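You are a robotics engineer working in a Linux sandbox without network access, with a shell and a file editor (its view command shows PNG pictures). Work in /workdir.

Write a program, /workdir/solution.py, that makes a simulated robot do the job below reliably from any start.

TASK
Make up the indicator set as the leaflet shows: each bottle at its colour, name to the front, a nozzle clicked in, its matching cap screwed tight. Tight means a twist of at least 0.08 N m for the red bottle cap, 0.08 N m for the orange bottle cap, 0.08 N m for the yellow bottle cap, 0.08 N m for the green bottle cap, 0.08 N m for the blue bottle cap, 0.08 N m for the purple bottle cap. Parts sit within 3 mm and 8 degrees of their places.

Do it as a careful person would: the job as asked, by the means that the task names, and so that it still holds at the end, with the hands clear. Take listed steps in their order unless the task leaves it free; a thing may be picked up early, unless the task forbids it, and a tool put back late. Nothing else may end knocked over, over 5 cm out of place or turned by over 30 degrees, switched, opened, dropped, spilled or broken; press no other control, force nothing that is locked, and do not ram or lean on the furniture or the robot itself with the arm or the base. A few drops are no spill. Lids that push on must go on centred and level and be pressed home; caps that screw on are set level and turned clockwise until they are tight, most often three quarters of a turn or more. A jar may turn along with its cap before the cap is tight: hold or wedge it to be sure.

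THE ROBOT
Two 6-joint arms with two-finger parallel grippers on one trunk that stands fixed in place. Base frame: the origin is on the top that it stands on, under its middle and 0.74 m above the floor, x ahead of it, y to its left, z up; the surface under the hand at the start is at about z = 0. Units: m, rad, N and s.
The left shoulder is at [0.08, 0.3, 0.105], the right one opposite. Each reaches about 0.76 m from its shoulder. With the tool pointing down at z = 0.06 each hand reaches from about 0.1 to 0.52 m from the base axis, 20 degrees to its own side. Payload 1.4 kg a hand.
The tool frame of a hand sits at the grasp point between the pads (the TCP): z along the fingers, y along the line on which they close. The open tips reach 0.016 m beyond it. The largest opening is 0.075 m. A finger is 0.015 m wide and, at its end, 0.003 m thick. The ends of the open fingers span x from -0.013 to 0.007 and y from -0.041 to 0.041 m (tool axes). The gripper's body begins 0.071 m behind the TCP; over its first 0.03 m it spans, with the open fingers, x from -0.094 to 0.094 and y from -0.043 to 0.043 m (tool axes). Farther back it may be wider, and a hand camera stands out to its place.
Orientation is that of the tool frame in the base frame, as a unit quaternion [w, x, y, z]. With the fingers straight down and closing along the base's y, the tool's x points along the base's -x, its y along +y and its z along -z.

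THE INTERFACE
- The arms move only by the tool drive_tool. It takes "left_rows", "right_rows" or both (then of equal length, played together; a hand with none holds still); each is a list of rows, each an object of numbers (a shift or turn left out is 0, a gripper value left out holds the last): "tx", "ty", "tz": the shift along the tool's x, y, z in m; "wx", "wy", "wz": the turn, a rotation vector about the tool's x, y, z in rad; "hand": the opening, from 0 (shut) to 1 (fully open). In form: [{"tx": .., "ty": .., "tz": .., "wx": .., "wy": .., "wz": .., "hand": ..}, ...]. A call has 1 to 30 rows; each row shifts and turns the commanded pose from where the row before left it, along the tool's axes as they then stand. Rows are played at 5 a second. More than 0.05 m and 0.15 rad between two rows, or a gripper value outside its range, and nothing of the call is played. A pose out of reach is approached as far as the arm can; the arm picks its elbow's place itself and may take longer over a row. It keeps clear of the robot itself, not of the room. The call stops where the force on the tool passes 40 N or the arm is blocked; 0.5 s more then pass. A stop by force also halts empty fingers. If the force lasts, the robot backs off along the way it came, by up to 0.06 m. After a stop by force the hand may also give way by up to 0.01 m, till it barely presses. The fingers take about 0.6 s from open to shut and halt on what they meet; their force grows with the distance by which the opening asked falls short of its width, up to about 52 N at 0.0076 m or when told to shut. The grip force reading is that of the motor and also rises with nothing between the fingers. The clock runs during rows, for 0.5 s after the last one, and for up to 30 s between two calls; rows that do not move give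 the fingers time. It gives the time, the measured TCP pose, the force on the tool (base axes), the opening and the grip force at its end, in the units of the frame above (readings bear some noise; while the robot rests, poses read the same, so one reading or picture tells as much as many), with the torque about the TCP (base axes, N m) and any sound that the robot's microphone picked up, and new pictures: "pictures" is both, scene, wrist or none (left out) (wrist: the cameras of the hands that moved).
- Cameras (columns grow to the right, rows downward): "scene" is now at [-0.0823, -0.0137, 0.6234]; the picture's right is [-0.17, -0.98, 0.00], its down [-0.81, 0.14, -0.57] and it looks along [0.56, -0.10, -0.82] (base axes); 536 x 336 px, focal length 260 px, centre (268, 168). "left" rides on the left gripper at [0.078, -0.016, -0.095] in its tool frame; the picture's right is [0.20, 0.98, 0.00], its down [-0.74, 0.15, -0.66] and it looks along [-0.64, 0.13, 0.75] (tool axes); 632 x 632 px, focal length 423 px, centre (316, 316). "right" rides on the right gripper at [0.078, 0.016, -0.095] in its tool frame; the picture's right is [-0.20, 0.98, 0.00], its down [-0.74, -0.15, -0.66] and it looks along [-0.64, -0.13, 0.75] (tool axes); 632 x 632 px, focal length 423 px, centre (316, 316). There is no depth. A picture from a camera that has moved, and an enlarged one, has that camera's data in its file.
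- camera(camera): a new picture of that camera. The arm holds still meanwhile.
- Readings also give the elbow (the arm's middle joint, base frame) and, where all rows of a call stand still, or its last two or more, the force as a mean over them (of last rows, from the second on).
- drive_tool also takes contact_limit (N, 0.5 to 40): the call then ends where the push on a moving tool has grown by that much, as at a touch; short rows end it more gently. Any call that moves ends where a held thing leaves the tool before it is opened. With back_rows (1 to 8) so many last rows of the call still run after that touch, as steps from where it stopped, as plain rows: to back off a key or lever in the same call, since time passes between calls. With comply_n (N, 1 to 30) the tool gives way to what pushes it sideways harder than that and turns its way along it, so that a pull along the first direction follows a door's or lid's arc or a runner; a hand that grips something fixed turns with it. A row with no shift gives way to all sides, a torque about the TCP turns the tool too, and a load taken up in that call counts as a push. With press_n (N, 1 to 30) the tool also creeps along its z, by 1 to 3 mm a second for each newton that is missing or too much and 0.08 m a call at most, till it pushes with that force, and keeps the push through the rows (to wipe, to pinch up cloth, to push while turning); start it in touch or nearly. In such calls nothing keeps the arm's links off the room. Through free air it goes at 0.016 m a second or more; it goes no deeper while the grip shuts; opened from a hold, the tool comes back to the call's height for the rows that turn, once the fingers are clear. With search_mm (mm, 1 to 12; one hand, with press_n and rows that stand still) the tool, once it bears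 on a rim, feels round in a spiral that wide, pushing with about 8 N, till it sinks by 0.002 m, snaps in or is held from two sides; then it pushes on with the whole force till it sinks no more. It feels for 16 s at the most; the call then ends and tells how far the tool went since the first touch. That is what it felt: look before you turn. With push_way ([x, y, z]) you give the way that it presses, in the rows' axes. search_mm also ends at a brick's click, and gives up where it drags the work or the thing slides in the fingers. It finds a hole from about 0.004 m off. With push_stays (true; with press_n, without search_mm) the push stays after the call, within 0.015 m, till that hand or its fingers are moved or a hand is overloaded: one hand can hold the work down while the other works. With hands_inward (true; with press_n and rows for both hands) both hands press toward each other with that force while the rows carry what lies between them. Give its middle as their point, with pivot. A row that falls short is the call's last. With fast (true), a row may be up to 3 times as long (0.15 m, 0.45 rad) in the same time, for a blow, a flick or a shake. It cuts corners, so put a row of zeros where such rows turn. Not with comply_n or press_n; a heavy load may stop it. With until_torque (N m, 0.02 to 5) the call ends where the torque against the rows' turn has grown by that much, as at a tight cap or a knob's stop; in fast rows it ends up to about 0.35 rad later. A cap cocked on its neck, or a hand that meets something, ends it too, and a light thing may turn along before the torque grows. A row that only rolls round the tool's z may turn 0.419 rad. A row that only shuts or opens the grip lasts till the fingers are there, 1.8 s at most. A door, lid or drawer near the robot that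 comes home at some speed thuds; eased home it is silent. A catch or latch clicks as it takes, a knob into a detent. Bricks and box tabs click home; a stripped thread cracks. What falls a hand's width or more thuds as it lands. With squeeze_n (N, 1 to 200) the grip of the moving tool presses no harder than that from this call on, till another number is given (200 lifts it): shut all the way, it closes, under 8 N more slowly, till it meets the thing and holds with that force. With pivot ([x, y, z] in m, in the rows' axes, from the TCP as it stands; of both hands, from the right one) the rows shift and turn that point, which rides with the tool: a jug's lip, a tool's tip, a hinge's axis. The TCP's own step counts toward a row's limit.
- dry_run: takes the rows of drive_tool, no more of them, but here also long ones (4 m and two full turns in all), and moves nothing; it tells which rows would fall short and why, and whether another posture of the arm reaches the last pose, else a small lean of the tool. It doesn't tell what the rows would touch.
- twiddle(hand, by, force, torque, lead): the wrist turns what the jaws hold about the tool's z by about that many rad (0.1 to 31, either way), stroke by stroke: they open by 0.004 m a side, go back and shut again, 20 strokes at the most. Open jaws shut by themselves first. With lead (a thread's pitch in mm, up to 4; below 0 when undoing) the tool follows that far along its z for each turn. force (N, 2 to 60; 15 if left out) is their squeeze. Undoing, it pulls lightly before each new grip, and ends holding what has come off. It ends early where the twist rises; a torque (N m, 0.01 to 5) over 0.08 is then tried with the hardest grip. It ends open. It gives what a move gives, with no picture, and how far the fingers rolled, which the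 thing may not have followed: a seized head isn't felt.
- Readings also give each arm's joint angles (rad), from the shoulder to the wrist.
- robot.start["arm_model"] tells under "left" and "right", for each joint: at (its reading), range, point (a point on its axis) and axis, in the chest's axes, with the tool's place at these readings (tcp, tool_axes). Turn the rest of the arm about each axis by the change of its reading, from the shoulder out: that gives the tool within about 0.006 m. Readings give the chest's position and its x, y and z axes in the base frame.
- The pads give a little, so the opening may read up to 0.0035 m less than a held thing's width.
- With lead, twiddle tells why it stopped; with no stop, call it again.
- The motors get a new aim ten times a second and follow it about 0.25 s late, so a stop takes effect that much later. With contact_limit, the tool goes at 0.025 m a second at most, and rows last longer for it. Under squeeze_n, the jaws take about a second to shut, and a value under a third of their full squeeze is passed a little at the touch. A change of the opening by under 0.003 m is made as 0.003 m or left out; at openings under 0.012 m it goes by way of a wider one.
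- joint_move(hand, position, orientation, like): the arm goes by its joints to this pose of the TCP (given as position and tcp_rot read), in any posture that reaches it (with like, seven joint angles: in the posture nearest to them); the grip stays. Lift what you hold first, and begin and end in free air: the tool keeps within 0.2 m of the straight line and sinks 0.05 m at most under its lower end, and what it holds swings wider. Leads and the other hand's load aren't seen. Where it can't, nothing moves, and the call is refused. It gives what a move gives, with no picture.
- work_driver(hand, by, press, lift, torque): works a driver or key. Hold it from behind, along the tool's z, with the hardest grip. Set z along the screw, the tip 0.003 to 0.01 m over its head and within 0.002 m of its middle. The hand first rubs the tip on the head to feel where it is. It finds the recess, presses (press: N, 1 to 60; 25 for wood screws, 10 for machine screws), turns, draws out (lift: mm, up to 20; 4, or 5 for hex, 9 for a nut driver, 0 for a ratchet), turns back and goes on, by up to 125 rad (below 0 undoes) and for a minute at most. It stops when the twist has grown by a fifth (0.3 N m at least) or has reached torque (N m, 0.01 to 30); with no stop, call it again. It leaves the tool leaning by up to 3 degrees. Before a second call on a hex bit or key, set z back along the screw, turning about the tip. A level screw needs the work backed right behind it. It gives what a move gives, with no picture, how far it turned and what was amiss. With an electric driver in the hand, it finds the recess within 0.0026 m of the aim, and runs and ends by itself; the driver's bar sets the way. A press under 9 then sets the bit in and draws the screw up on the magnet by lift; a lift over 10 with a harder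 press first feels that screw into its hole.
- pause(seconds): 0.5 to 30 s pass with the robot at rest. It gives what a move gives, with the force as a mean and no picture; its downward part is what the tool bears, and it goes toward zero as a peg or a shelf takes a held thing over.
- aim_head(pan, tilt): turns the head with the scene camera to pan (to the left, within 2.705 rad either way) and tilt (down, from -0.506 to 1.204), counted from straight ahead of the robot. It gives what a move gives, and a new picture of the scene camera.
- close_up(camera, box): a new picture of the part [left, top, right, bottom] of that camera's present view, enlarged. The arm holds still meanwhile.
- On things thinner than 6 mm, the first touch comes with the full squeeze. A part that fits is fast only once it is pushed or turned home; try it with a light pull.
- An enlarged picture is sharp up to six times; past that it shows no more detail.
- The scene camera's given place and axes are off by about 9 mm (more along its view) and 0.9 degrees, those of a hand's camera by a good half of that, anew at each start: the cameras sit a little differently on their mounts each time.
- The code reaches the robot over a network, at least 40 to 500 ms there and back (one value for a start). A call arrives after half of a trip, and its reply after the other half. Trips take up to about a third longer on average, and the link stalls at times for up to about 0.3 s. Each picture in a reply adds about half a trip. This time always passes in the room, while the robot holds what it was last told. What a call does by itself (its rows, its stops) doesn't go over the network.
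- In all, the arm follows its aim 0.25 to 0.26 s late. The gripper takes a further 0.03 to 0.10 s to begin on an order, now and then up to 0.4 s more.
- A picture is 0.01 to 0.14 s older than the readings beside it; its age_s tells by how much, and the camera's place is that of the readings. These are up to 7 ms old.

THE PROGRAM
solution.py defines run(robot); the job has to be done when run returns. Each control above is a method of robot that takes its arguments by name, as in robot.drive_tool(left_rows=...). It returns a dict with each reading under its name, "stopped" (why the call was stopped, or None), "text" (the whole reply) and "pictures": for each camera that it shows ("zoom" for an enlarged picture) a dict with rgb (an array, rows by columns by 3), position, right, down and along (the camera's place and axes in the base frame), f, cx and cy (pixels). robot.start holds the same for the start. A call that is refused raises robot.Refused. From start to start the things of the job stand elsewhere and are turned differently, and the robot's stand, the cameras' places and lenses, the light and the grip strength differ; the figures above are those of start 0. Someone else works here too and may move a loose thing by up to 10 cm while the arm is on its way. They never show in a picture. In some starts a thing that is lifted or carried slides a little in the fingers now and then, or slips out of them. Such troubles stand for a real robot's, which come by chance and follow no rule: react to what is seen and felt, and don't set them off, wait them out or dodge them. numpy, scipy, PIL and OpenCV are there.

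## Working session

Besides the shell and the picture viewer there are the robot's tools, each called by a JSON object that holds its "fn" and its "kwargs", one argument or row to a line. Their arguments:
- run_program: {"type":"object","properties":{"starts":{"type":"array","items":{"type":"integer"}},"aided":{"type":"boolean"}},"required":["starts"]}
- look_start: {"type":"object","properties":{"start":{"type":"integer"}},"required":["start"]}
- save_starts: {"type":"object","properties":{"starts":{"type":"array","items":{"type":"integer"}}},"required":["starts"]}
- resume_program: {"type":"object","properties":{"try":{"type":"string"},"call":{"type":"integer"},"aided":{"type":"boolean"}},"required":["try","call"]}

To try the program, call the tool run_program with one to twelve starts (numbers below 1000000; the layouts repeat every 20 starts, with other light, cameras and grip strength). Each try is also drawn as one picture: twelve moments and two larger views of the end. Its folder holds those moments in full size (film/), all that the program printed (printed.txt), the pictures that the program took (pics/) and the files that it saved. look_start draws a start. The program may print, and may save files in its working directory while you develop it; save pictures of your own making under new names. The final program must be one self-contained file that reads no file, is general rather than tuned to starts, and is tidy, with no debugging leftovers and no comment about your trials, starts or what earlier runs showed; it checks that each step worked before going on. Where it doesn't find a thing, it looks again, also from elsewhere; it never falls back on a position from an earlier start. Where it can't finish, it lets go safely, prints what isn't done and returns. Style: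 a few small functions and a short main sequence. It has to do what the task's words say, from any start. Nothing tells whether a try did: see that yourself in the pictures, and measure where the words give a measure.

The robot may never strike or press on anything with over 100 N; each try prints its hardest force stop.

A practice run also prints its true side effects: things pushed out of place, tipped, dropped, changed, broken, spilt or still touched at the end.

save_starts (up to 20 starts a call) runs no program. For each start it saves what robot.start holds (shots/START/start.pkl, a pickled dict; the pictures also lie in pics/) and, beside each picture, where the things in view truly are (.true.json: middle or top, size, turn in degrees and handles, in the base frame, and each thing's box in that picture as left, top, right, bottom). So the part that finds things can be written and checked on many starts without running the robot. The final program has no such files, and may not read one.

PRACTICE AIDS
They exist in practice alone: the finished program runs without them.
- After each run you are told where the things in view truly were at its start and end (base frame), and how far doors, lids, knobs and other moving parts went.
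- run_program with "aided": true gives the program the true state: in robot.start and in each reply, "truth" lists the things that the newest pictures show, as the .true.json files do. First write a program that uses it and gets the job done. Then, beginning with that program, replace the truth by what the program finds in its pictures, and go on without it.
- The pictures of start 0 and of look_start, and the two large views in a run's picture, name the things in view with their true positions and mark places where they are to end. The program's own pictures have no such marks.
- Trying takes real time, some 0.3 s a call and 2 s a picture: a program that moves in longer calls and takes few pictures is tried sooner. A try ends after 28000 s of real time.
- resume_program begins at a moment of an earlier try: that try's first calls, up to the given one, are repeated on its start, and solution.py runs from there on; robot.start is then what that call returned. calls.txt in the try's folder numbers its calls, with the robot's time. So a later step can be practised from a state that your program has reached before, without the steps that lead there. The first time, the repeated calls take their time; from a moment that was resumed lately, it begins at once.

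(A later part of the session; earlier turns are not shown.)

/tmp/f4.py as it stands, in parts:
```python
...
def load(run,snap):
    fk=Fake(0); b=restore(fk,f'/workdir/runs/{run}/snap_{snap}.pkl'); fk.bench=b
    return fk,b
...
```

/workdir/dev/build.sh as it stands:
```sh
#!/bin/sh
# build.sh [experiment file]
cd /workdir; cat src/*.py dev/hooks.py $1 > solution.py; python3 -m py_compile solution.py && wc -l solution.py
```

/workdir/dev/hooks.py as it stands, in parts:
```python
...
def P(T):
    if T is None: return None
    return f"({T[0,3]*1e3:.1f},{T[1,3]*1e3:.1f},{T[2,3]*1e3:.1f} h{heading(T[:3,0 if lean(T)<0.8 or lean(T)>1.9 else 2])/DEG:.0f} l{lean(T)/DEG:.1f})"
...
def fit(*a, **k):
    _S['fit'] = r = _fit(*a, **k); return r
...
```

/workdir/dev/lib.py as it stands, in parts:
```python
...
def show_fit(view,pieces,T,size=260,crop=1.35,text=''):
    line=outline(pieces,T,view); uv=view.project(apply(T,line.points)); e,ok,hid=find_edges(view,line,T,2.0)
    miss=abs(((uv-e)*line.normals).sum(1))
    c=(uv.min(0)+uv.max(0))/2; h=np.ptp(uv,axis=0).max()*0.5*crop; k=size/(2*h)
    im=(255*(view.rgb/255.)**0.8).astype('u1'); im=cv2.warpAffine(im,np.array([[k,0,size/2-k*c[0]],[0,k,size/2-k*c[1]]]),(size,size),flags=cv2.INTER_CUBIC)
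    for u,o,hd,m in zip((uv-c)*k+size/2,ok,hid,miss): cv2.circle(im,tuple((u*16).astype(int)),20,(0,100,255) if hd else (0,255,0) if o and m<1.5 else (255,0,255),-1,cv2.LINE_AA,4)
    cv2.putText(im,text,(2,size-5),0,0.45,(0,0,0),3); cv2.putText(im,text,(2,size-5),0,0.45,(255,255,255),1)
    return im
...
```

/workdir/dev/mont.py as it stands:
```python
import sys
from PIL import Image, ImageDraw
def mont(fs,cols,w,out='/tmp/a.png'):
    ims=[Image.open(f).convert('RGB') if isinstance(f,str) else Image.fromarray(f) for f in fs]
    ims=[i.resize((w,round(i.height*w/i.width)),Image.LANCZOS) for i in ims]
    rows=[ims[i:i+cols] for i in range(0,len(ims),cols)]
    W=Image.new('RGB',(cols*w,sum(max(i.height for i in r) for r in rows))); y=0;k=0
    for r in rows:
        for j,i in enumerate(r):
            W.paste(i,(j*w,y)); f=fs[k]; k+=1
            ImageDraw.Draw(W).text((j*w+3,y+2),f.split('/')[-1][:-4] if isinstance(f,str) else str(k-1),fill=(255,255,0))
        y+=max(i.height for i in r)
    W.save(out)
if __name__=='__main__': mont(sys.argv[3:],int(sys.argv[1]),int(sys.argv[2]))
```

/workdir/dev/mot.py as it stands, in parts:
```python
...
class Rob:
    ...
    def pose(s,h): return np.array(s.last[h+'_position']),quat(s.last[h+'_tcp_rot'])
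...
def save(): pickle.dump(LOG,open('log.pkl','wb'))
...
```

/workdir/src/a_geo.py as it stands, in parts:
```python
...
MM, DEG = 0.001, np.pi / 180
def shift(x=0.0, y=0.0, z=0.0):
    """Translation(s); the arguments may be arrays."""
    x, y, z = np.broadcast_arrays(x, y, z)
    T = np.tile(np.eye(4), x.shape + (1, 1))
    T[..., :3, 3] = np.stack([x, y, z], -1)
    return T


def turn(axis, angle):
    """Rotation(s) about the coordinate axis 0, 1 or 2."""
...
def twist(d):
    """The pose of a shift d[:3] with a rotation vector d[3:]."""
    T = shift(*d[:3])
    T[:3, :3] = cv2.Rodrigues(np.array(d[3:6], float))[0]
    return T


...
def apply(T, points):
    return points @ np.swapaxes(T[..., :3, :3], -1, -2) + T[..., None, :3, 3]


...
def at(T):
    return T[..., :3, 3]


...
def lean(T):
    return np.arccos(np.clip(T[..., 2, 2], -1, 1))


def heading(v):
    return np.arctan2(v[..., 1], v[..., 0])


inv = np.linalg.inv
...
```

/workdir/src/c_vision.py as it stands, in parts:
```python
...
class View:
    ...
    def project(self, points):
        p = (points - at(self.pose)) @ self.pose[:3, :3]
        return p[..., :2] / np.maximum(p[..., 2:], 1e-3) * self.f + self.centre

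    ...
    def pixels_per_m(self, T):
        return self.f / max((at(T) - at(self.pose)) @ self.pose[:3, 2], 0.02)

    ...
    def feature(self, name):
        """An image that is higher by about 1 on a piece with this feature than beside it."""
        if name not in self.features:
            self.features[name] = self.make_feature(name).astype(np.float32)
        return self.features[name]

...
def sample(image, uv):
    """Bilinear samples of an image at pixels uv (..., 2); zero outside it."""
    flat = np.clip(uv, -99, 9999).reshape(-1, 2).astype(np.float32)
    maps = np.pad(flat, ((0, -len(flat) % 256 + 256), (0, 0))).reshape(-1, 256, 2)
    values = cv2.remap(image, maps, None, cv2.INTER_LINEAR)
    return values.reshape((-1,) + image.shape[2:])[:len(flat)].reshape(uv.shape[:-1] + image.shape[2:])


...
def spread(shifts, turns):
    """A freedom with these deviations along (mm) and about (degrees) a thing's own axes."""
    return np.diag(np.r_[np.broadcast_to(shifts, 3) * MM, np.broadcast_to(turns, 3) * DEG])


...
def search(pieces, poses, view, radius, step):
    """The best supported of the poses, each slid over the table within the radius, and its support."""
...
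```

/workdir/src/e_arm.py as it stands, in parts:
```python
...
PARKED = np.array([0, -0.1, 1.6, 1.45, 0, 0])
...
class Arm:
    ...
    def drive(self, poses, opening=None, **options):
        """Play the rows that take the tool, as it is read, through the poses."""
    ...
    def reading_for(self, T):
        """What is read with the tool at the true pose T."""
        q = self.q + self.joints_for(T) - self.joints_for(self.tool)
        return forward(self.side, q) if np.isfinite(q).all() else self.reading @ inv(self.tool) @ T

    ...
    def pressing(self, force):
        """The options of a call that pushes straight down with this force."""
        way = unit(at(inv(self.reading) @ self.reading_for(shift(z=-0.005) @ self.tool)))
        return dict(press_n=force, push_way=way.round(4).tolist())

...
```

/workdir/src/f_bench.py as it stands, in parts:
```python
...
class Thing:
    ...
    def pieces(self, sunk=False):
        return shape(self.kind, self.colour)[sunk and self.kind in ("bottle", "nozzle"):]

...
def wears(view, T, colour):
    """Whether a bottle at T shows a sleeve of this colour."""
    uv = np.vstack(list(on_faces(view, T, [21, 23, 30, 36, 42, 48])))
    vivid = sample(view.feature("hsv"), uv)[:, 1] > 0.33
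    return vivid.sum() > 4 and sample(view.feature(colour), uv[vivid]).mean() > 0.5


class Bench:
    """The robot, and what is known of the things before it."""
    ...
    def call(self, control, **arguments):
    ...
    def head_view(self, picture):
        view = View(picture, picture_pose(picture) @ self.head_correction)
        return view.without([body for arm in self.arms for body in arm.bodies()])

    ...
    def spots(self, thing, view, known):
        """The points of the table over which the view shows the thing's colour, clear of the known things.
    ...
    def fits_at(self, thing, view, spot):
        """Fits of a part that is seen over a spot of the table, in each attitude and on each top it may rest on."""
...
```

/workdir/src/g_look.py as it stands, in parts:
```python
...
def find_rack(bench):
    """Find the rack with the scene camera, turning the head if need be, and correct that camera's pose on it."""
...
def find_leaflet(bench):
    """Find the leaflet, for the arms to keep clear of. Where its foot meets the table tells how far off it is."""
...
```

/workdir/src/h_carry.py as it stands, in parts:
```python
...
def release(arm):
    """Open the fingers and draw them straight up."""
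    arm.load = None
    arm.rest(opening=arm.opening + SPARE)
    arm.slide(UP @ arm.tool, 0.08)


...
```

View /tmp/a.png

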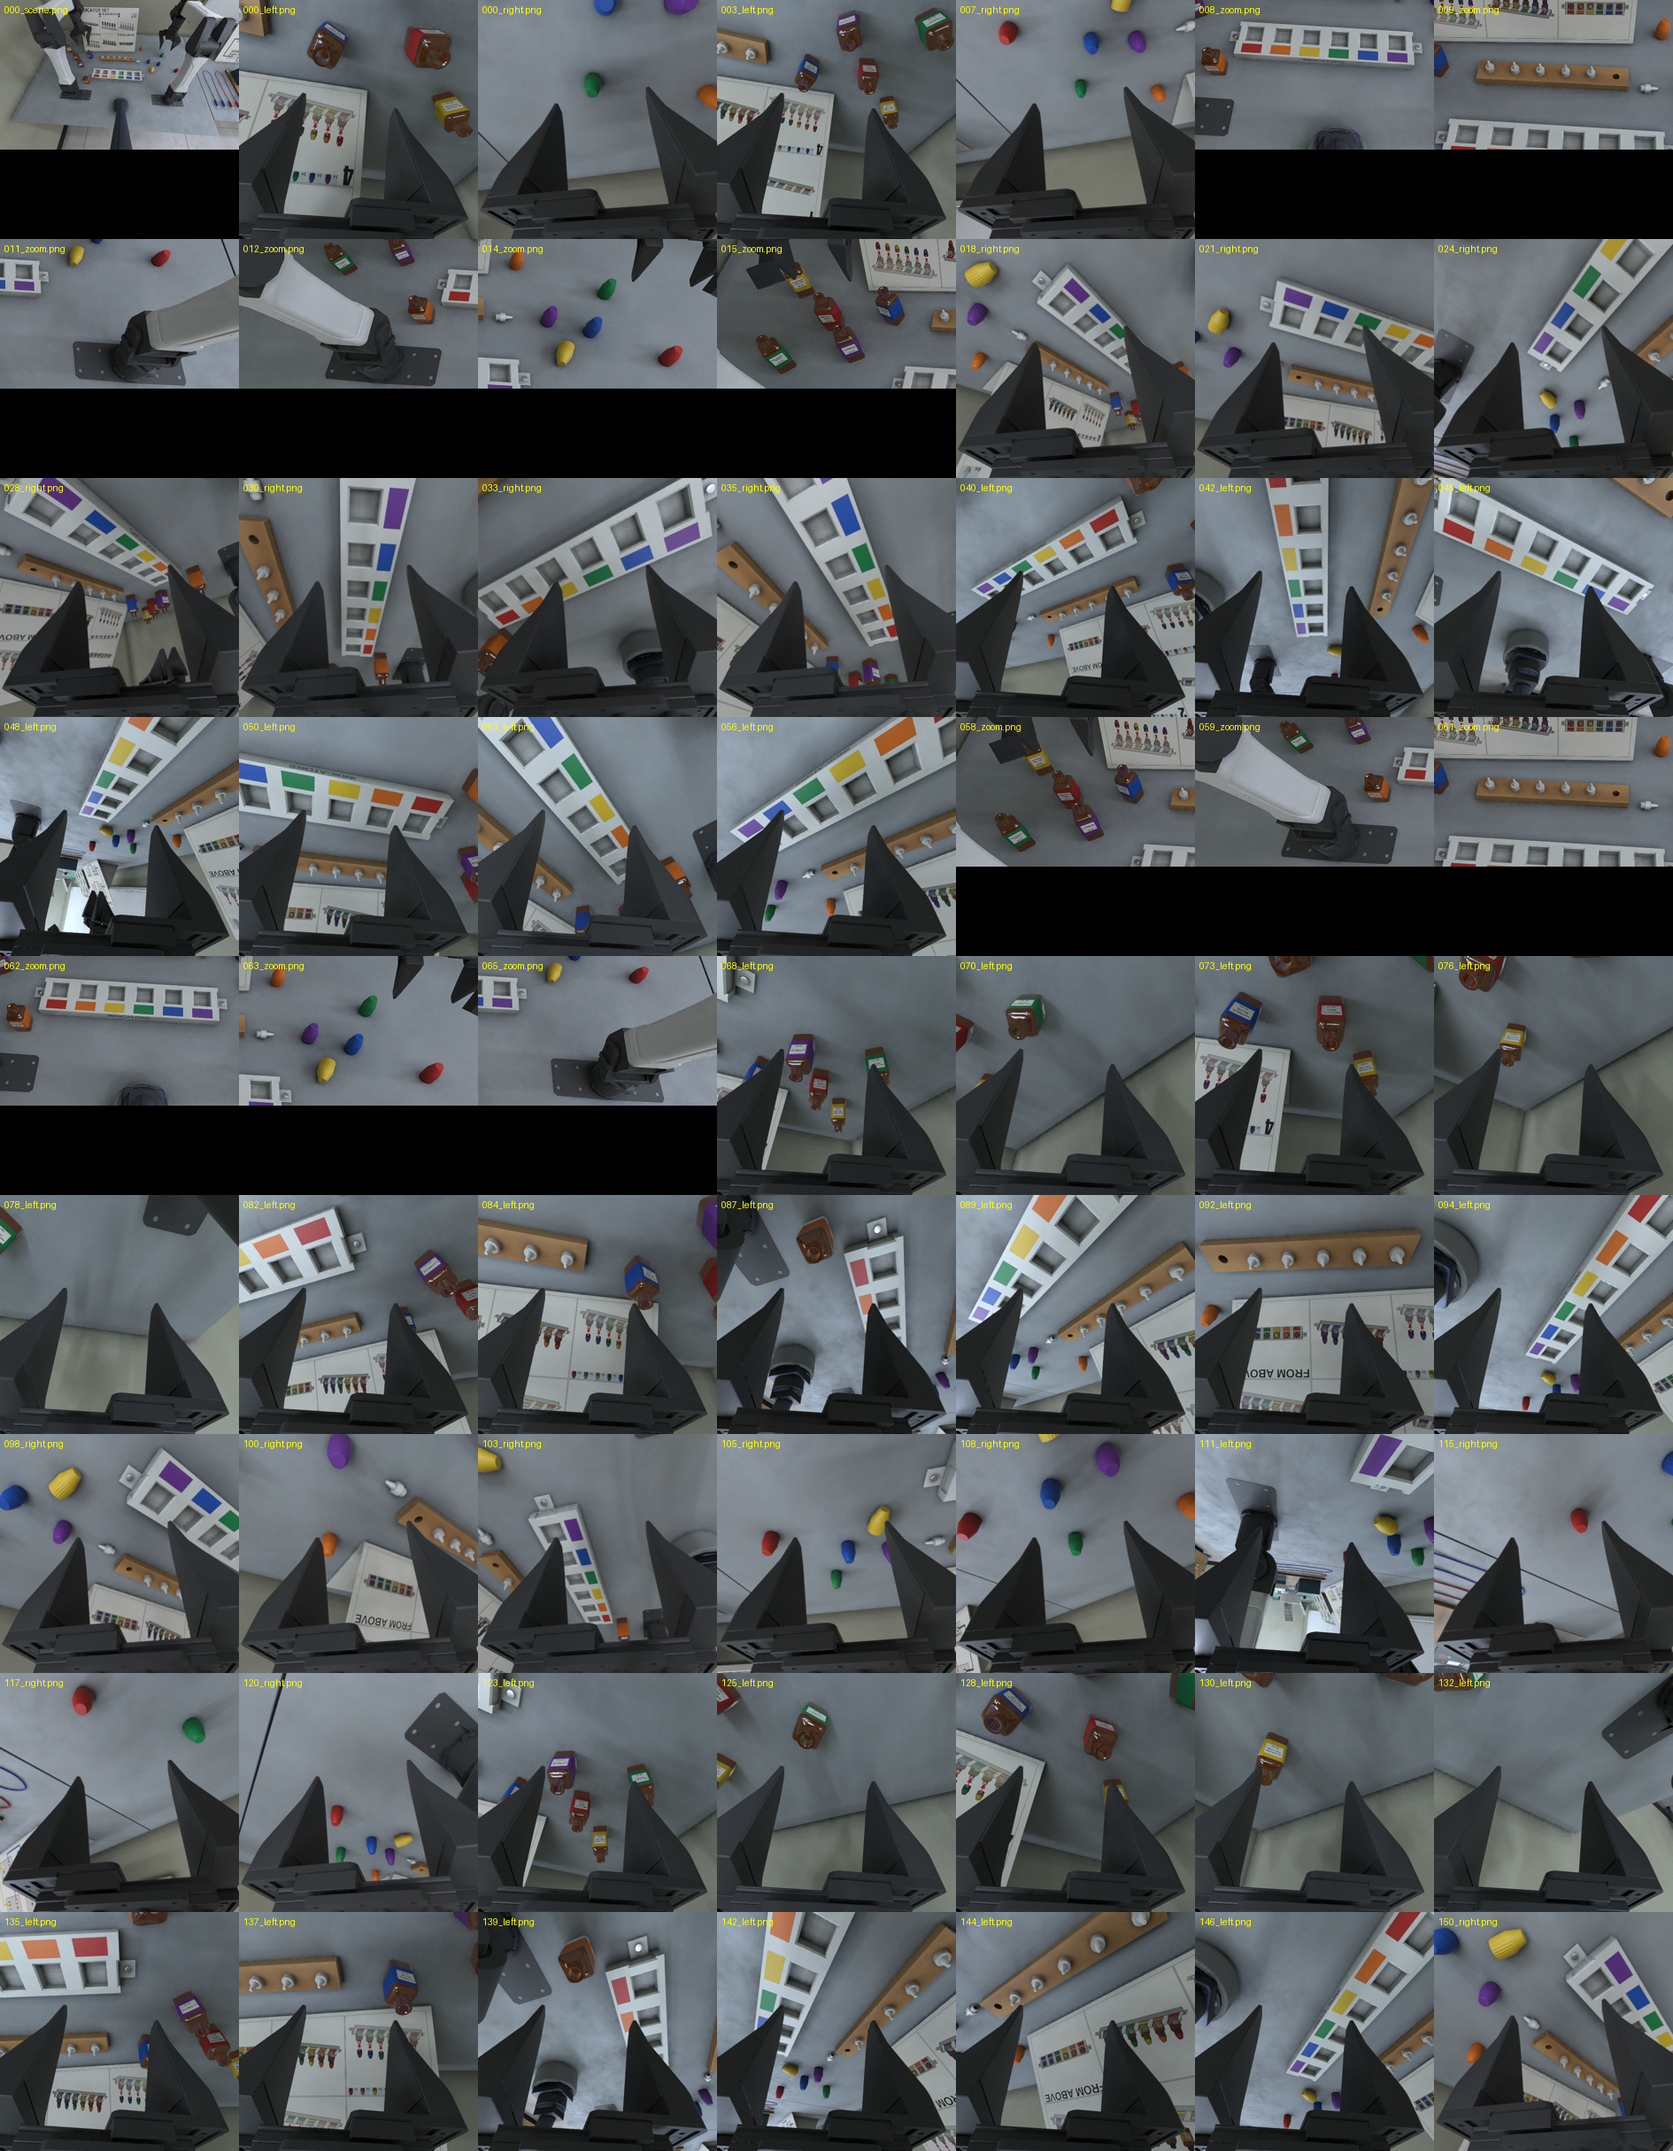

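{"fn": "save_starts", "kwargs": {
  "starts": [118]
}}

```text
shots/118: start.pkl, pics/000_scene.true.json, pics/000_right.true.json, pics/000_left.true.json
```

```bash
cd /workdir && for f in runs/02[4-9]_*/log.txt runs/03[01]_*/log.txt; do echo "$f $(grep -c "'heard': 'snap'" $f) $(tail -2 $(dirname $f)/printed.txt | head -1 | cut -c1-60)"; done; grep -n "snap\|fit_nozzle\|press_home" runs/025_start36/log.txt | cut -c1-260; cat dev/t_ins.py | head -50; cat runs/033_start118/pics/008_zoom.json
```

```text
runs/024_start27/log.txt 0 plain 836.1 (288.6,-213.4,97.1 h-164 l164.9) None [-1.3, -3.
runs/025_start22/log.txt 5 Not done: yellow nozzle, yellow cap.
runs/025_start30/log.txt 6 The indicator set is made up.
runs/025_start36/log.txt 6 The indicator set is made up.
runs/025_start39/log.txt 4 Not done: orange nozzle, purple nozzle, red cap, orange cap,
runs/026_start42/log.txt 6 The indicator set is made up.
runs/026_start44/log.txt 6 The indicator set is made up.
runs/026_start50/log.txt 6 The indicator set is made up.
runs/026_start59/log.txt 6 The indicator set is made up.
runs/027_start12/log.txt 5 Not done: green nozzle, green cap.
runs/027_start9/log.txt 5 Not done: orange bottle, orange nozzle, red cap, orange cap.
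runs/028_start13/log.txt 5 Not done: blue bottle, blue nozzle, yellow cap, blue cap.
runs/028_start6/log.txt 4 
runs/029_start60/log.txt 6 Not done: yellow cap.
runs/029_start63/log.txt 6 The indicator set is made up.
runs/029_start65/log.txt 6 The indicator set is made up.
runs/029_start66/log.txt 6 The indicator set is made up.
runs/029_start68/log.txt 6 The indicator set is made up.
runs/029_start71/log.txt 6 The indicator set is made up.
runs/030_start0/log.txt 0 calls 7 clock 6.5 real 16 cpu 2
runs/030_start10/log.txt 0 calls 7 clock 6.7 real 10 cpu 2
runs/030_start22/log.txt 0 calls 7 clock 7.3 real 12 cpu 2
runs/030_start3/log.txt 0 calls 7 clock 7.2 real 12 cpu 2
runs/030_start30/log.txt 0 calls 7 clock 6.9 real 14 cpu 2
runs/030_start4/log.txt 0 calls 7 clock 8.1 real 17 cpu 2
runs/030_start42/log.txt 0 calls 7 clock 7.1 real 10 cpu 2
runs/030_start44/log.txt 0 calls 7 clock 7.1 real 12 cpu 2
runs/030_start60/log.txt 0 calls 7 clock 8.1 real 13 cpu 2
runs/030_start63/log.txt 0 calls 7 clock 7.9 real 12 cpu 3
runs/030_start68/log.txt 0 calls 7 clock 7.2 real 14 cpu 2
runs/030_start8/log.txt 0 calls 7 clock 6.8 real 12 cpu 2
runs/031_start80/log.txt 6 The indicator set is made up.
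runs/031_start83/log.txt 6 The indicator set is made up.
runs/031_start84/log.txt 6 The indicator set is made up.
runs/031_start88/log.txt 6 The indicator set is made up.
runs/031_start90/log.txt 6 The indicator set is made up.
runs/031_start96/log.txt 6 The indicator set is made up.
312:[ 242  453.3   691]  fit_nozzle 0
335:[ 266  496.4   774]     call drive_tool left {'search_mm': 4, 'press_n': 25} tool (188.5,28.2,98.6 h165 l178.5) w13.5 F [1.7, 0.2, 1.9] g 36.5 stop: stopped in row 2 (left hand): it sank and bears again, or is held from two  {'the left tool went since the 
337:[ 268  498.8   778]  SNAP fit_nozzle0
338:[ 268  498.8   778]  fit_nozzle 1
370:[ 300  566.0   905]     call drive_tool right {'search_mm': 7, 'press_n': 25} tool (189.5,-30.7,99.4 h165 l177.7) w13.8 F [0.9, -0.6, 2.4] g 31.4 stop: stopped in row 2 (right hand): it sank and bears again, or is held from two {'the right tool went since 
372:[ 302  568.4   908]  SNAP fit_nozzle1
373:[ 302  568.4   908]  fit_nozzle 2
393:[ 319  599.1   964]     call drive_tool right {'search_mm': 4, 'press_n': 25} tool (190.0,-89.0,99.2 h-150 l178.5) w13.5 F [0.9, -0.2, 2.2] g 34.7 stop: stopped in row 2 (right hand): it sank and bears again, or is held from two {'the right tool went since
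395:[ 321  601.5   967]  SNAP fit_nozzle2
396:[ 321  601.5   967]  fit_nozzle 3
416:[ 340  632.1  1025]     call drive_tool right {'search_mm': 4, 'press_n': 25} tool (191.4,-146.8,99.0 h-150 l178.8) w13.8 F [-0.7, -0.2, 2.5] g 35.4 stop: stopped in row 2 (right hand): it sank and bears again, or is held from two {'the right tool went sin
418:[ 342  634.5  1029]  SNAP fit_nozzle3
419:[ 342  634.5  1029]  fit_nozzle 4
439:[ 361  677.7  1113]     call drive_tool right {'search_mm': 4, 'press_n': 25} tool (191.1,-204.2,99.1 h-151 l167.8) w13.8 F [-0.3, 0.3, 4.6] g 32.8 stop: stopped in row 2 (right hand): it sank and bears again, or is held from two {'the right tool went sinc
441:[ 363  680.5  1118]  SNAP fit_nozzle4
442:[ 363  680.5  1118]  fit_nozzle 5
462:[ 382  715.2  1183]     call drive_tool right {'search_mm': 4, 'press_n': 25} tool (190.9,-262.7,99.2 h-165 l169.7) w13.5 F [-1.6, 0.3, 12.4] g 36.3 stop:  {'the right tool went since the first touch': [0.0002, -0.0001, -0.0062], 'heard': 'snap'}
465:[ 382  715.2  1183]   FAIL fit_nozzle the right arm has come too near to the robot's body
935:[ 851 1609.0  2514]  fit_nozzle 5
942:[ 857 1620.6  2531]   press_home nozzle
952:[ 867 1650.9  2584]  SNAP fit_nozzle5
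"t_ins.py RUN...: believed nozzle foot at touch and after the search, in the tool's level axes"
import sys; sys.path.insert(0,'/workdir/dev')
from lib import *
rows=[]
for run in sys.argv[1:]:
    d='/workdir/runs/'+run; st,rs=pickle.load(open(d+'/replies.pkl','rb')); R={r[0]:r for r in rs}
    recs={r['n']:r for r in pickle.load(open(d+'/views.pkl','rb'))}; fs=pic_files(d)
    snaps=sorted((pickle.load(open(f,'rb')) for f in glob.glob(d+'/snap_*.pkl')),key=lambda s:s['n'])
    for n,c,o,r in rs:
        if o.get('press_n')!=25 or 'search_mm' not in o: continue
        m=max(k for k in recs if k<n); rec=recs[m]
        if not rec['load'] or (m,rec['cam']) not in fs: continue
        v=View(dict(rgb=np.array(Image.open(fs[m,rec['cam']]).convert('RGB')),f=rec['f'],cx=rec['centre'][0]+.5,cy=rec['centre'][1]+.5),rec['pose'])
        v.open=np.unpackbits(rec['open'])[:v.open.size].reshape(rec['shape']).astype('f4'); v.rec=rec; b=bench_at(v)
        side=rec['cam']; s=min(snaps,key=lambda s:abs(s['n']-n)); arm=Arm(b,side); arm.errors=s['arms'][side=='right']['errors']
        for k in range(max(m-12,1),m+1):
            if k in R and side+'_position' in R[k][3]: arm.take_readings(R[k][3])
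        arm.correction=rec['tool']@inv(arm.tool); t=b.things[rec['load']]; arm.load=t; arm.hold=inv(arm.tool)@t.pose; h0=arm.hold
        if lean(arm.hold)>145*DEG: measure_hold(arm,v)
        goal=min((b.place('nozzle',i) for i in range(6)),key=lambda G:apart(G,t.pose)); F=shift(*at(goal))@turn(2,heading(arm.tool[:3,1])-np.pi/2)@turn(2,np.pi)
        out=[]
        for k in range(m+1,n+1):
            arm.take_readings(R[k][3]); out.append(at(inv(F)@t.pose)*1e3)
        f=np.array(r[side+'_ft_force'])@F[:3,:3]; snap='snap' in str(r.get('heard'))
        slant=np.arcsin((arm.tool[:3,2]@F[:3,0]))/DEG
        hd=(at(arm.hold)-at(h0))*1e3
        print(run[4:],n,side[0],o['search_mm'],'OK ' if snap else 'BAD','touch',out[-2].round(1),'end',out[-1].round(1),'F',f.round(0),'slant %.0f'%slant,'hold',(at(arm.hold)*1e3).round(1),'h %.0f'%(heading(F[:3,0])/DEG),flush=True)
        rows.append((run,n,side,snap,out[-2],out[-1],f,slant,arm.hold))
pickle.dump(rows,open('/tmp/ins.pkl','wb'))
{"position": [-0.0908, 0.0049, 0.6142], "right": [0.0703, -0.9975, 0.0], "down": [-0.8864, -0.0625, -0.4588], "along": [0.4576, 0.0323, -0.8886], "f": 728.4, "cx": 310.9, "cy": 100.1, "age_s": 0.035}
```

```bash
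cd /workdir && cat dev/lib.py; cat > /tmp/f30.py <<'E'
import sys; sys.path.insert(0,'/workdir/dev')
from lib import *
import json
start=pickle.load(open('/workdir/shots/118/start.pkl','rb'))
class R: pass
r=R(); r.start=start
b=Bench(r); find_rack(b); find_leaflet(b)
print(at(b.rack.pose))
for arm in b.arms:
    arm.q=PARKED.copy()
def pic(n):
    p=json.load(open(f'/workdir/runs/033_start118/pics/{n}.json')); p['rgb']=np.array(Image.open(f'/workdir/runs/033_start118/pics/{n}.png').convert('RGB')); return p
t=b.bottles[1]
for n in ['008_zoom','012_zoom','059_zoom','062_zoom']:
    v=b.head_view(pic(n))
    known=[b.rack,b.leaflet]
    sp=b.spots(t,v,known)
    print(n,[s.round(3) for s in sp], 'open', sample(v.open, v.project(np.array([[.157,.245,z] for z in (0,.02,.04,.06,.076)]))))
    for s in sp:
        for f in b.fits_at(t,v,s): print('   ',at(f.pose).round(3),round(lean(f.pose)/DEG),round(f.score,2),round(f.shown,2),wears(v,f.pose,'orange'))
    Image.fromarray((v.rgb*(0.4+0.6*v.open[...,None])).astype('u1')).save(f'/tmp/{n}.png')
    Image.fromarray((v.feature('vivid orange')*85).clip(0,255).astype('u1')).save(f'/tmp/{n}f.png')
W=Image.new('RGB',(536*3,336*3))
for k,n in enumerate(['008_zoom','012_zoom','059_zoom','062_zoom']):
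    W.paste(Image.open(f'/tmp/{n}.png'),(536*(2*k%3),336*(2*k//3))); W.paste(Image.open(f'/tmp/{n}f.png'),(536*((2*k+1)%3),336*((2*k+1)//3)))
W.save('/tmp/a.png')
E
python3 /tmp/f30.py
```

```text
import glob,pickle,json,sys,time
for _f in sorted(glob.glob('/workdir/src/[a-y]_*.py')): exec(compile(open(_f).read(),_f,'exec'))
from PIL import Image
sys.path.insert(0,'/workdir/dev')
from mont import mont
np.set_printoptions(precision=4,suppress=True,linewidth=200)
def draw(view,items,crop=None,size=300,tracer=None):
    """items: list of (pieces,T)"""
    pts=[view.project(apply(T,(tracer or outline)(p,T,view).points)) for p,T in items]
    im=(255*(view.rgb/255.)**0.7).astype('u1'); im[(view.open<0.5)&(np.indices(view.open.shape).sum(0)%6==0)]=[0,120,255]
    if crop:
        a=np.vstack(pts[:1]); c=(a.min(0)+a.max(0))/2; h=np.ptp(a,axis=0).max()*0.5*crop; k=size/(2*h)
        im=cv2.warpAffine(im,np.array([[k,0,size/2-k*c[0]],[0,k,size/2-k*c[1]]]),(size,size),flags=cv2.INTER_CUBIC); pts=[(p-c)*k+size/2 for p in pts]
    for p in pts:
        for u in np.clip(p,-999,9999): cv2.circle(im,tuple((u*16).astype(int)),14,(0,255,255),-1,cv2.LINE_AA,4)
    return im
def truth(s):
    th={}
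    for f in glob.glob(f'/workdir/shots/{s}/pics/*.true.json'):
        for t in json.load(open(f))['things']: th[(t['name'],tuple(t['centre']))]=t
    return list(th.values())
def load_views(run):
    d=glob.glob(f'/workdir/runs/{run}*')[0] if run[-1]!='/' else '/workdir/runs/'+run[:-1]; out={}; fs=pic_files(d)
    for r in pickle.load(open(d+'/views.pkl','rb')):
        f=fs.get((r['n'],r['cam']),'')
        if not os.path.exists(f): continue
        v=View(dict(rgb=np.array(Image.open(f).convert('RGB')),f=r['f'],cx=r['centre'][0]+.5,cy=r['centre'][1]+.5),r['pose'])
        v.open=np.unpackbits(r['open'])[:v.open.size].reshape(r['shape']).astype('f4'); v.rec=r; out[r['n']]=v
    return out
def bench_at(v):
    b=Bench.__new__(Bench); ts=[Thing(**{k:copy.copy(x) for k,x in t.items() if k in Thing.__dataclass_fields__}) for t in v.rec['things']]
    b.rack,b.leaflet,b.block=ts[:3]; b.parts=ts[3:]; b.bottles,b.caps,b.nozzles=ts[3:9],ts[9:15],ts[15:]; b.arms=[]; b.things=ts; b.block_shift=np.zeros(3)
    return b
import os
def pic_files(d):
    st,rs=pickle.load(open(d+'/replies.pkl','rb')); fs=sorted(glob.glob(d+'/pics/*.png'),key=lambda f:int(f.split('/')[-1].split('_')[0])); out={}
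    for n,_,_,r in [(0,0,0,st)]+rs:
        for c in r['pictures']:
            f=next((f for f in fs if f.endswith(f'_{c}.png') and (n==0)==('/000_' in f)),None)
            if f: fs.remove(f); out[n,c]=f
    return out
def show_fit(view,pieces,T,size=260,crop=1.35,text=''):
    line=outline(pieces,T,view); uv=view.project(apply(T,line.points)); e,ok,hid=find_edges(view,line,T,2.0)
    miss=abs(((uv-e)*line.normals).sum(1))
    c=(uv.min(0)+uv.max(0))/2; h=np.ptp(uv,axis=0).max()*0.5*crop; k=size/(2*h)
    im=(255*(view.rgb/255.)**0.8).astype('u1'); im=cv2.warpAffine(im,np.array([[k,0,size/2-k*c[0]],[0,k,size/2-k*c[1]]]),(size,size),flags=cv2.INTER_CUBIC)
    for u,o,hd,m in zip((uv-c)*k+size/2,ok,hid,miss): cv2.circle(im,tuple((u*16).astype(int)),20,(0,100,255) if hd else (0,255,0) if o and m<1.5 else (255,0,255),-1,cv2.LINE_AA,4)
    cv2.putText(im,text,(2,size-5),0,0.45,(0,0,0),3); cv2.putText(im,text,(2,size-5),0,0.45,(255,255,255),1)
    return im
def layout_run(n): return glob.glob(f'/workdir/runs/01[567]_start{n}')[0]
def layout(n):
    th = {(t['name'], tuple(t['centre'])): t for t in truth(n)}
    st, rs = pickle.load(open(layout_run(n) + '/replies.pkl', 'rb'))
    for r in [st] + [r[3] for r in rs]:
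        for t in r.get('truth', []):
            if not any(k[0] == t['name'] and np.linalg.norm(np.subtract(k[1], t['centre'])) < 0.01 for k in th): th[t['name'], tuple(t['centre'])] = t
    return list(th.values())
[0.2286 0.0452 0.    ]
008_zoom [array([0.156, 0.256, 0.035]), array([0.258, 0.308, 0.035])] open [1. 1. 1. 1. 1.]
    [ 0.156  0.256 -0.   ] 0 0.56 1.0 True
    [0.197 0.266 0.016] 90 0.42 0.83 True
    [0.272 0.327 0.   ] 0 0.15 0.36 True
    [0.202 0.332 0.016] 90 0.14 0.56 False
012_zoom [array([0.156, 0.256, 0.035]), array([0.296, 0.341, 0.035]), array([0.258, 0.308, 0.035])] open [1. 1. 1. 1. 1.]
    [0.156 0.256 0.   ] 0 0.59 1.0 True
    [0.197 0.266 0.016] 90 0.39 0.86 True
    [0.311 0.352 0.   ] 0 0.46 0.49 True
    [0.272 0.328 0.016] 90 0.49 0.71 True
    [ 0.276  0.328 -0.   ] 0 0.18 0.94 False
    [0.301 0.299 0.016] 90 0.16 1.0 False
059_zoom [array([0.156, 0.255, 0.035]), array([0.296, 0.341, 0.035]), array([0.258, 0.309, 0.035])] open [1. 1. 1. 1. 1.]
    [0.156 0.256 0.   ] 0 0.58 1.0 True
    [0.197 0.266 0.016] 90 0.42 0.86 True
    [ 0.311  0.352 -0.   ] 0 0.46 0.49 True
    [0.272 0.328 0.016] 90 0.47 0.71 True
    [ 0.276  0.328 -0.   ] 0 0.22 0.94 False
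    [0.229 0.261 0.016] 90 0.08 0.98 False
062_zoom [array([0.156, 0.256, 0.035]), array([0.258, 0.308, 0.035])] open [1. 1. 1. 1. 1.]
    [0.156 0.256 0.   ] 0 0.6 1.0 True
    [0.197 0.267 0.016] 90 0.45 0.83 True
    [ 0.272  0.327 -0.   ] 0 0.15 0.36 True
    [0.202 0.331 0.016] 90 0.15 0.56 False
```

View /tmp/a.png

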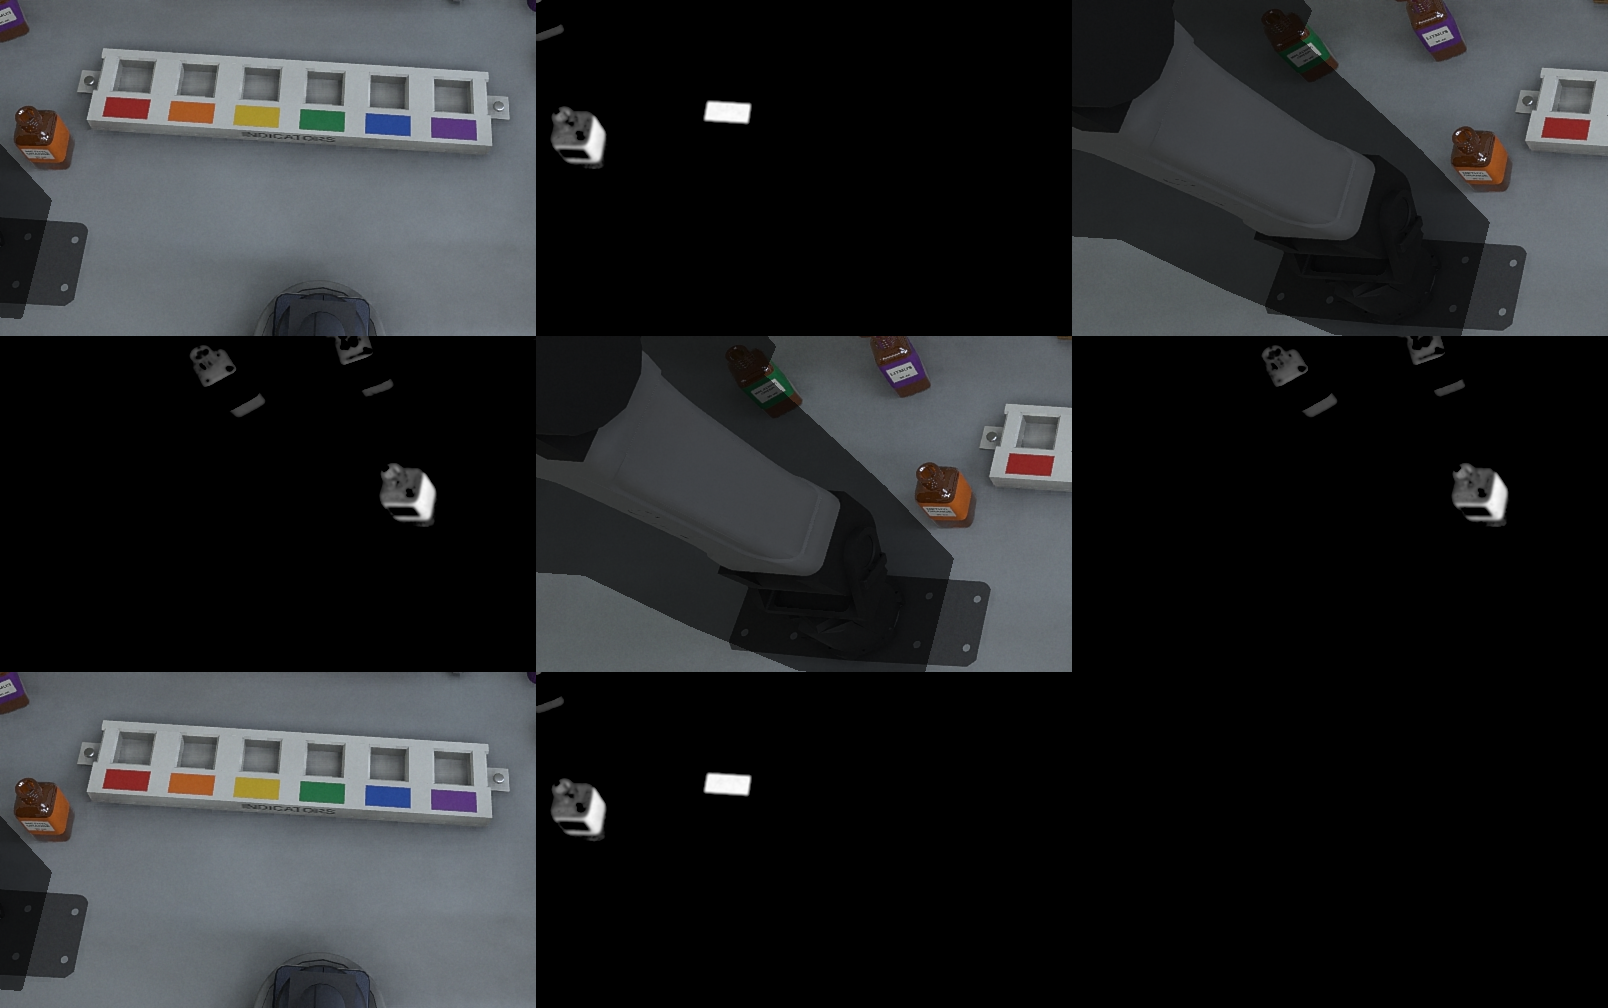

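```bash
cd /workdir && cat > /tmp/f31.py <<'E'
exec(open('/tmp/f30.py').read().split("for n in [")[0])
ims=[]
for n in ['008_zoom','012_zoom']:
    v=b.head_view(pic(n))
    s=b.spots(t,v,[b.rack,b.leaflet])[0]
    f=next(b.fits_at(t,v,s))
    print(heading(f.pose[:,0])/DEG, f.score)
    ims.append(show_fit(v,t.pieces(),f.pose,440,text=n))
    for name in ['amber','orange','vivid orange']:
        w=copy.copy(v); w.rgb=np.repeat((v.feature(name)*(85 if 'viv' in name else 255)).clip(0,255)[...,None],3,2)
        ims.append(show_fit(w,t.pieces(),f.pose,440,text=name))
    hsv=v.feature('hsv')
    for z in (3,8,14,20,30,56,70):
        p=apply(f.pose,np.array([[-.016,0,z*MM],[0,-.016,z*MM]]) * ([1,1,1] if z<60 else [.5,.5,1]))
        print(z, sample(hsv,v.project(p)).round(2).tolist())
W=Image.new('RGB',(1760,880))
for k,i in enumerate(ims): W.paste(Image.fromarray(i),(440*(k%4),440*(k//4)))
W.save('/tmp/a.png')
E
python3 /tmp/f31.py
```

```text
[0.2286 0.0452 0.    ]
77.41251426198872 0.5642361111111109
3 [[8.880000114440918, 0.12999999523162842, 67.68000030517578], [23.610000610351562, 0.7799999713897705, 140.9600067138672]]
8 [[12.600000381469727, 0.20999999344348907, 68.69999694824219], [23.6299991607666, 0.7799999713897705, 146.47000122070312]]
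14 [[19.389999389648438, 0.5600000023841858, 96.68000030517578], [23.670000076293945, 0.7799999713897705, 150.99000549316406]]
20 [[22.8700008392334, 0.75, 130.75999450683594], [22.93000030517578, 0.6800000071525574, 129.75]]
30 [[23.600000381469727, 0.7900000214576721, 138.0800018310547], [17.65999984741211, 0.46000000834465027, 67.9800033569336]]
56 [[15.529999732971191, 0.44999998807907104, 69.63999938964844], [231.8699951171875, 0.029999999329447746, 84.5999984741211]]
70 [[16.3700008392334, 0.44999998807907104, 67.51000213623047], [23.670000076293945, 0.6200000047683716, 67.55000305175781]]
76.86835105454887 0.5902777777777777
3 [[4.789999961853027, 0.11999999731779099, 68.2300033569336], [23.450000762939453, 0.7599999904632568, 143.91000366210938]]
8 [[14.3100004196167, 0.2199999988079071, 69.47000122070312], [23.81999969482422, 0.7799999713897705, 148.3300018310547]]
14 [[20.360000610351562, 0.5699999928474426, 95.62000274658203], [23.760000228881836, 0.7900000214576721, 150.27999877929688]]
20 [[23.3799991607666, 0.7599999904632568, 129.67999267578125], [23.229999542236328, 0.6899999976158142, 135.63999938964844]]
30 [[23.59000015258789, 0.7799999713897705, 142.6300048828125], [18.670000076293945, 0.4699999988079071, 66.68000030517578]]
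56 [[17.520000457763672, 0.44999998807907104, 70.63999938964844], [302.8399963378906, 0.029999999329447746, 78.18000030517578]]
70 [[19.219999313354492, 0.5, 66.72000122070312], [22.110000610351562, 0.6200000047683716, 64.05000305175781]]
```

View /tmp/a.png

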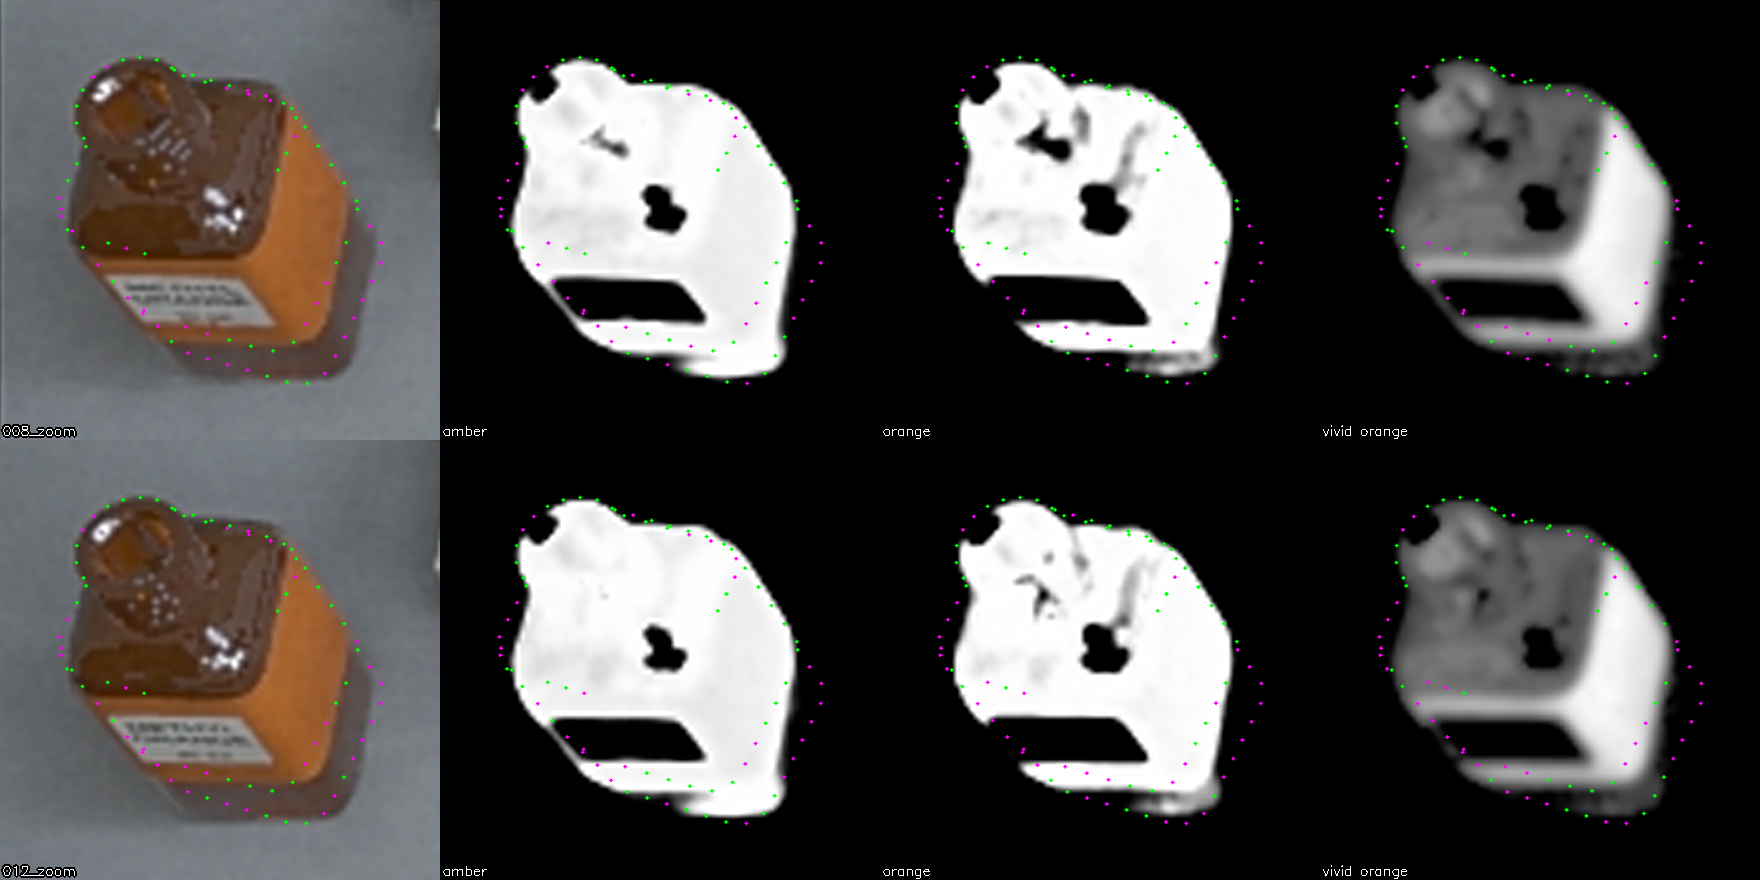

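```bash
cd /workdir && cat > /tmp/f32.py <<'E'
exec(open('/tmp/f30.py').read().split("for n in [")[0])
for n in ['008_zoom','012_zoom','059_zoom','062_zoom']:
    v=b.head_view(pic(n))
    s=b.spots(t,v,[b.rack,b.leaflet])[0]
    f=next(b.fits_at(t,v,s))
    print(n, v.pixels_per_m(f.pose), heading(f.pose[:,0])/DEG, f.score)
    for a in (-15,0,15,30):
        T=f.pose@turn(2,a*DEG)
        g=fit(t.pieces(),T,[v],spread([5,5,3],[0,0,12]),7*MM)
        T2,sup=search(t.pieces(),[T],v,0.005,0.0024)
        h=fit(t.pieces(),T2,[v],spread([5,5,3],[0,0,12]),7*MM)
        print('   ',a,round(heading(g.pose[:,0])/DEG),round(g.score,2),at(g.pose).round(3), '| sup %.2f'%sup, round(heading(h.pose[:,0])/DEG),round(h.score,2))
E
python3 /tmp/f32.py; cat dev/t_reg.py
```

```text
[0.2286 0.0452 0.    ]
008_zoom 1100.8527673942363 77.41251426198872 0.5642361111111109
    -15 65 0.47 [ 0.156  0.256 -0.   ] | sup 0.43 63 0.43
    0 81 0.67 [0.156 0.256 0.   ] | sup 0.68 81 0.67
    15 92 0.76 [0.155 0.255 0.   ] | sup 0.79 92 0.78
    30 102 0.68 [0.156 0.256 0.   ] | sup 0.63 101 0.71
012_zoom 1122.9747909266332 76.86835105454887 0.5902777777777777
    -15 64 0.43 [0.156 0.256 0.   ] | sup 0.42 61 0.37
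    0 81 0.67 [0.156 0.256 0.   ] | sup 0.67 81 0.67
    15 92 0.74 [0.155 0.256 0.   ] | sup 0.80 92 0.74
    30 102 0.71 [0.156 0.256 0.   ] | sup 0.65 101 0.71
059_zoom 1122.9390491946945 77.07153330860862 0.5833333333333333
    -15 64 0.41 [0.156 0.256 0.   ] | sup 0.43 61 0.36
    0 80 0.64 [0.156 0.256 0.   ] | sup 0.66 81 0.63
    15 92 0.75 [0.155 0.256 0.   ] | sup 0.79 92 0.75
    30 102 0.67 [0.156 0.256 0.   ] | sup 0.62 101 0.67
062_zoom 1100.8660006645434 77.59466401183559 0.6024305555555554
    -15 67 0.54 [ 0.156  0.255 -0.   ] | sup 0.44 62 0.38
    0 82 0.69 [0.156 0.256 0.   ] | sup 0.68 82 0.71
    15 92 0.78 [0.155 0.256 0.   ] | sup 0.80 92 0.78
    30 102 0.68 [0.156 0.256 0.   ] | sup 0.62 102 0.68
"""t_reg.py RUN stride: lose each loose part in each view (as fallen), detect it again"""
import sys; sys.path.insert(0,'/workdir/dev')
from lib import *
import collections
V=load_views(sys.argv[1]+'/'); ims=[]; C=collections.Counter(); cpu=collections.Counter()
for n in list(V)[14::int(sys.argv[2])]:
    v=V[n]; b=bench_at(v)
    if any(t.pose is None for t in b.things): continue
    loose=[t for t in b.parts if not t.placed and (v.rec['load'] is None or t is not b.things[v.rec['load']])]
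    loose=[t for t in loose if t.kind!='nozzle']+sorted([t for t in loose if t.kind=='nozzle'],key=lambda t:standing(t.pose))[:1]
    for t0 in loose:
        b=bench_at(v); t=b.things[[i for i,x in enumerate(b.things) if x.pose is t0.pose or (x.kind==t0.kind and np.array_equal(x.pose,t0.pose))][0]]
        if v.rec['load'] is not None: b.things[v.rec['load']].placed=True
        T=t.pose; t.lose(); c=time.time()
        ok=b.detect(t,v); cpu[t.kind]+=time.time()-c
        if not ok: C[t.kind,'none']+=1; continue
        d=np.linalg.norm(t.middle()-t.middle(T)); a=np.arccos(np.clip(T[:3,2]@t.pose[:3,2],-1,1))/DEG
        if d<0.012 and a<40: C[t.kind,'ok']+=1; continue
        C[t.kind,'wrong']+=1; print(n,v.rec['cam'],t,'was',(t.middle(T)*1e3).round(),round(lean(T)/DEG),'now',(t.middle()*1e3).round(),round(lean(t.pose)/DEG),'axis',round(a),'ppm',round(v.pixels_per_m(t.pose)))
        ims.append(show_fit(v,t.pieces(),t.pose,200,2.2,f'{n} {t}'))
print(sorted(C.items()),dict(cpu))
if ims: mont(ims[:30],6,200); os.rename('/tmp/a.png',f'/tmp/reg_{sys.argv[1]}.png')
```

```bash
cd /workdir && cat > /tmp/x1.py <<'E'
MODE = 'A'
def experiment(robot):
    robot.start.setdefault('pictures', {}).setdefault('scene', None)
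    bench = Bench(robot); arm = bench.arms[1]
    def tr():
        r = bench.call('camera', camera='right')
        for t in r.get('truth', []):
            if 'centre' in t and abs(t['centre'][1] + 0.041) < 0.012 and abs(t['centre'][0] - 0.28) < 0.015: print('    ', t['name'][:14], t['centre'], t['tilt'], t['foot_top_z'])
    tr()
    for radius, cone, force in ((4, 0, 20), (0, 4, 20), (6, 0, 20), (3, 6, 20)):
        seat = shift(*at(arm.tool @ shift(z=0.02)))
        a = np.arange(1, 25) * np.pi / 6; k = np.minimum(np.minimum(a, a[-1] - a) / 1.5, 1)
        poses = [seat @ twist([radius * MM * s * np.cos(b), radius * MM * s * np.sin(b), 0, -cone * DEG * s * np.sin(b), cone * DEG * s * np.cos(b), 0]) @ inv(seat) @ arm.tool for b, s in zip(a, k)]
        r = arm.drive([arm.reading_for(T) for T in poses], **arm.pressing(force))
        print(radius, cone, force, P(arm.tool), r['clock'], r['right_ft_force'], r['stopped'], r.get('heard')); tr()
        if r.get('heard'): break
    release(arm); tr()
E
sh dev/build.sh /tmp/x1.py
```

```text
1973 solution.py
```

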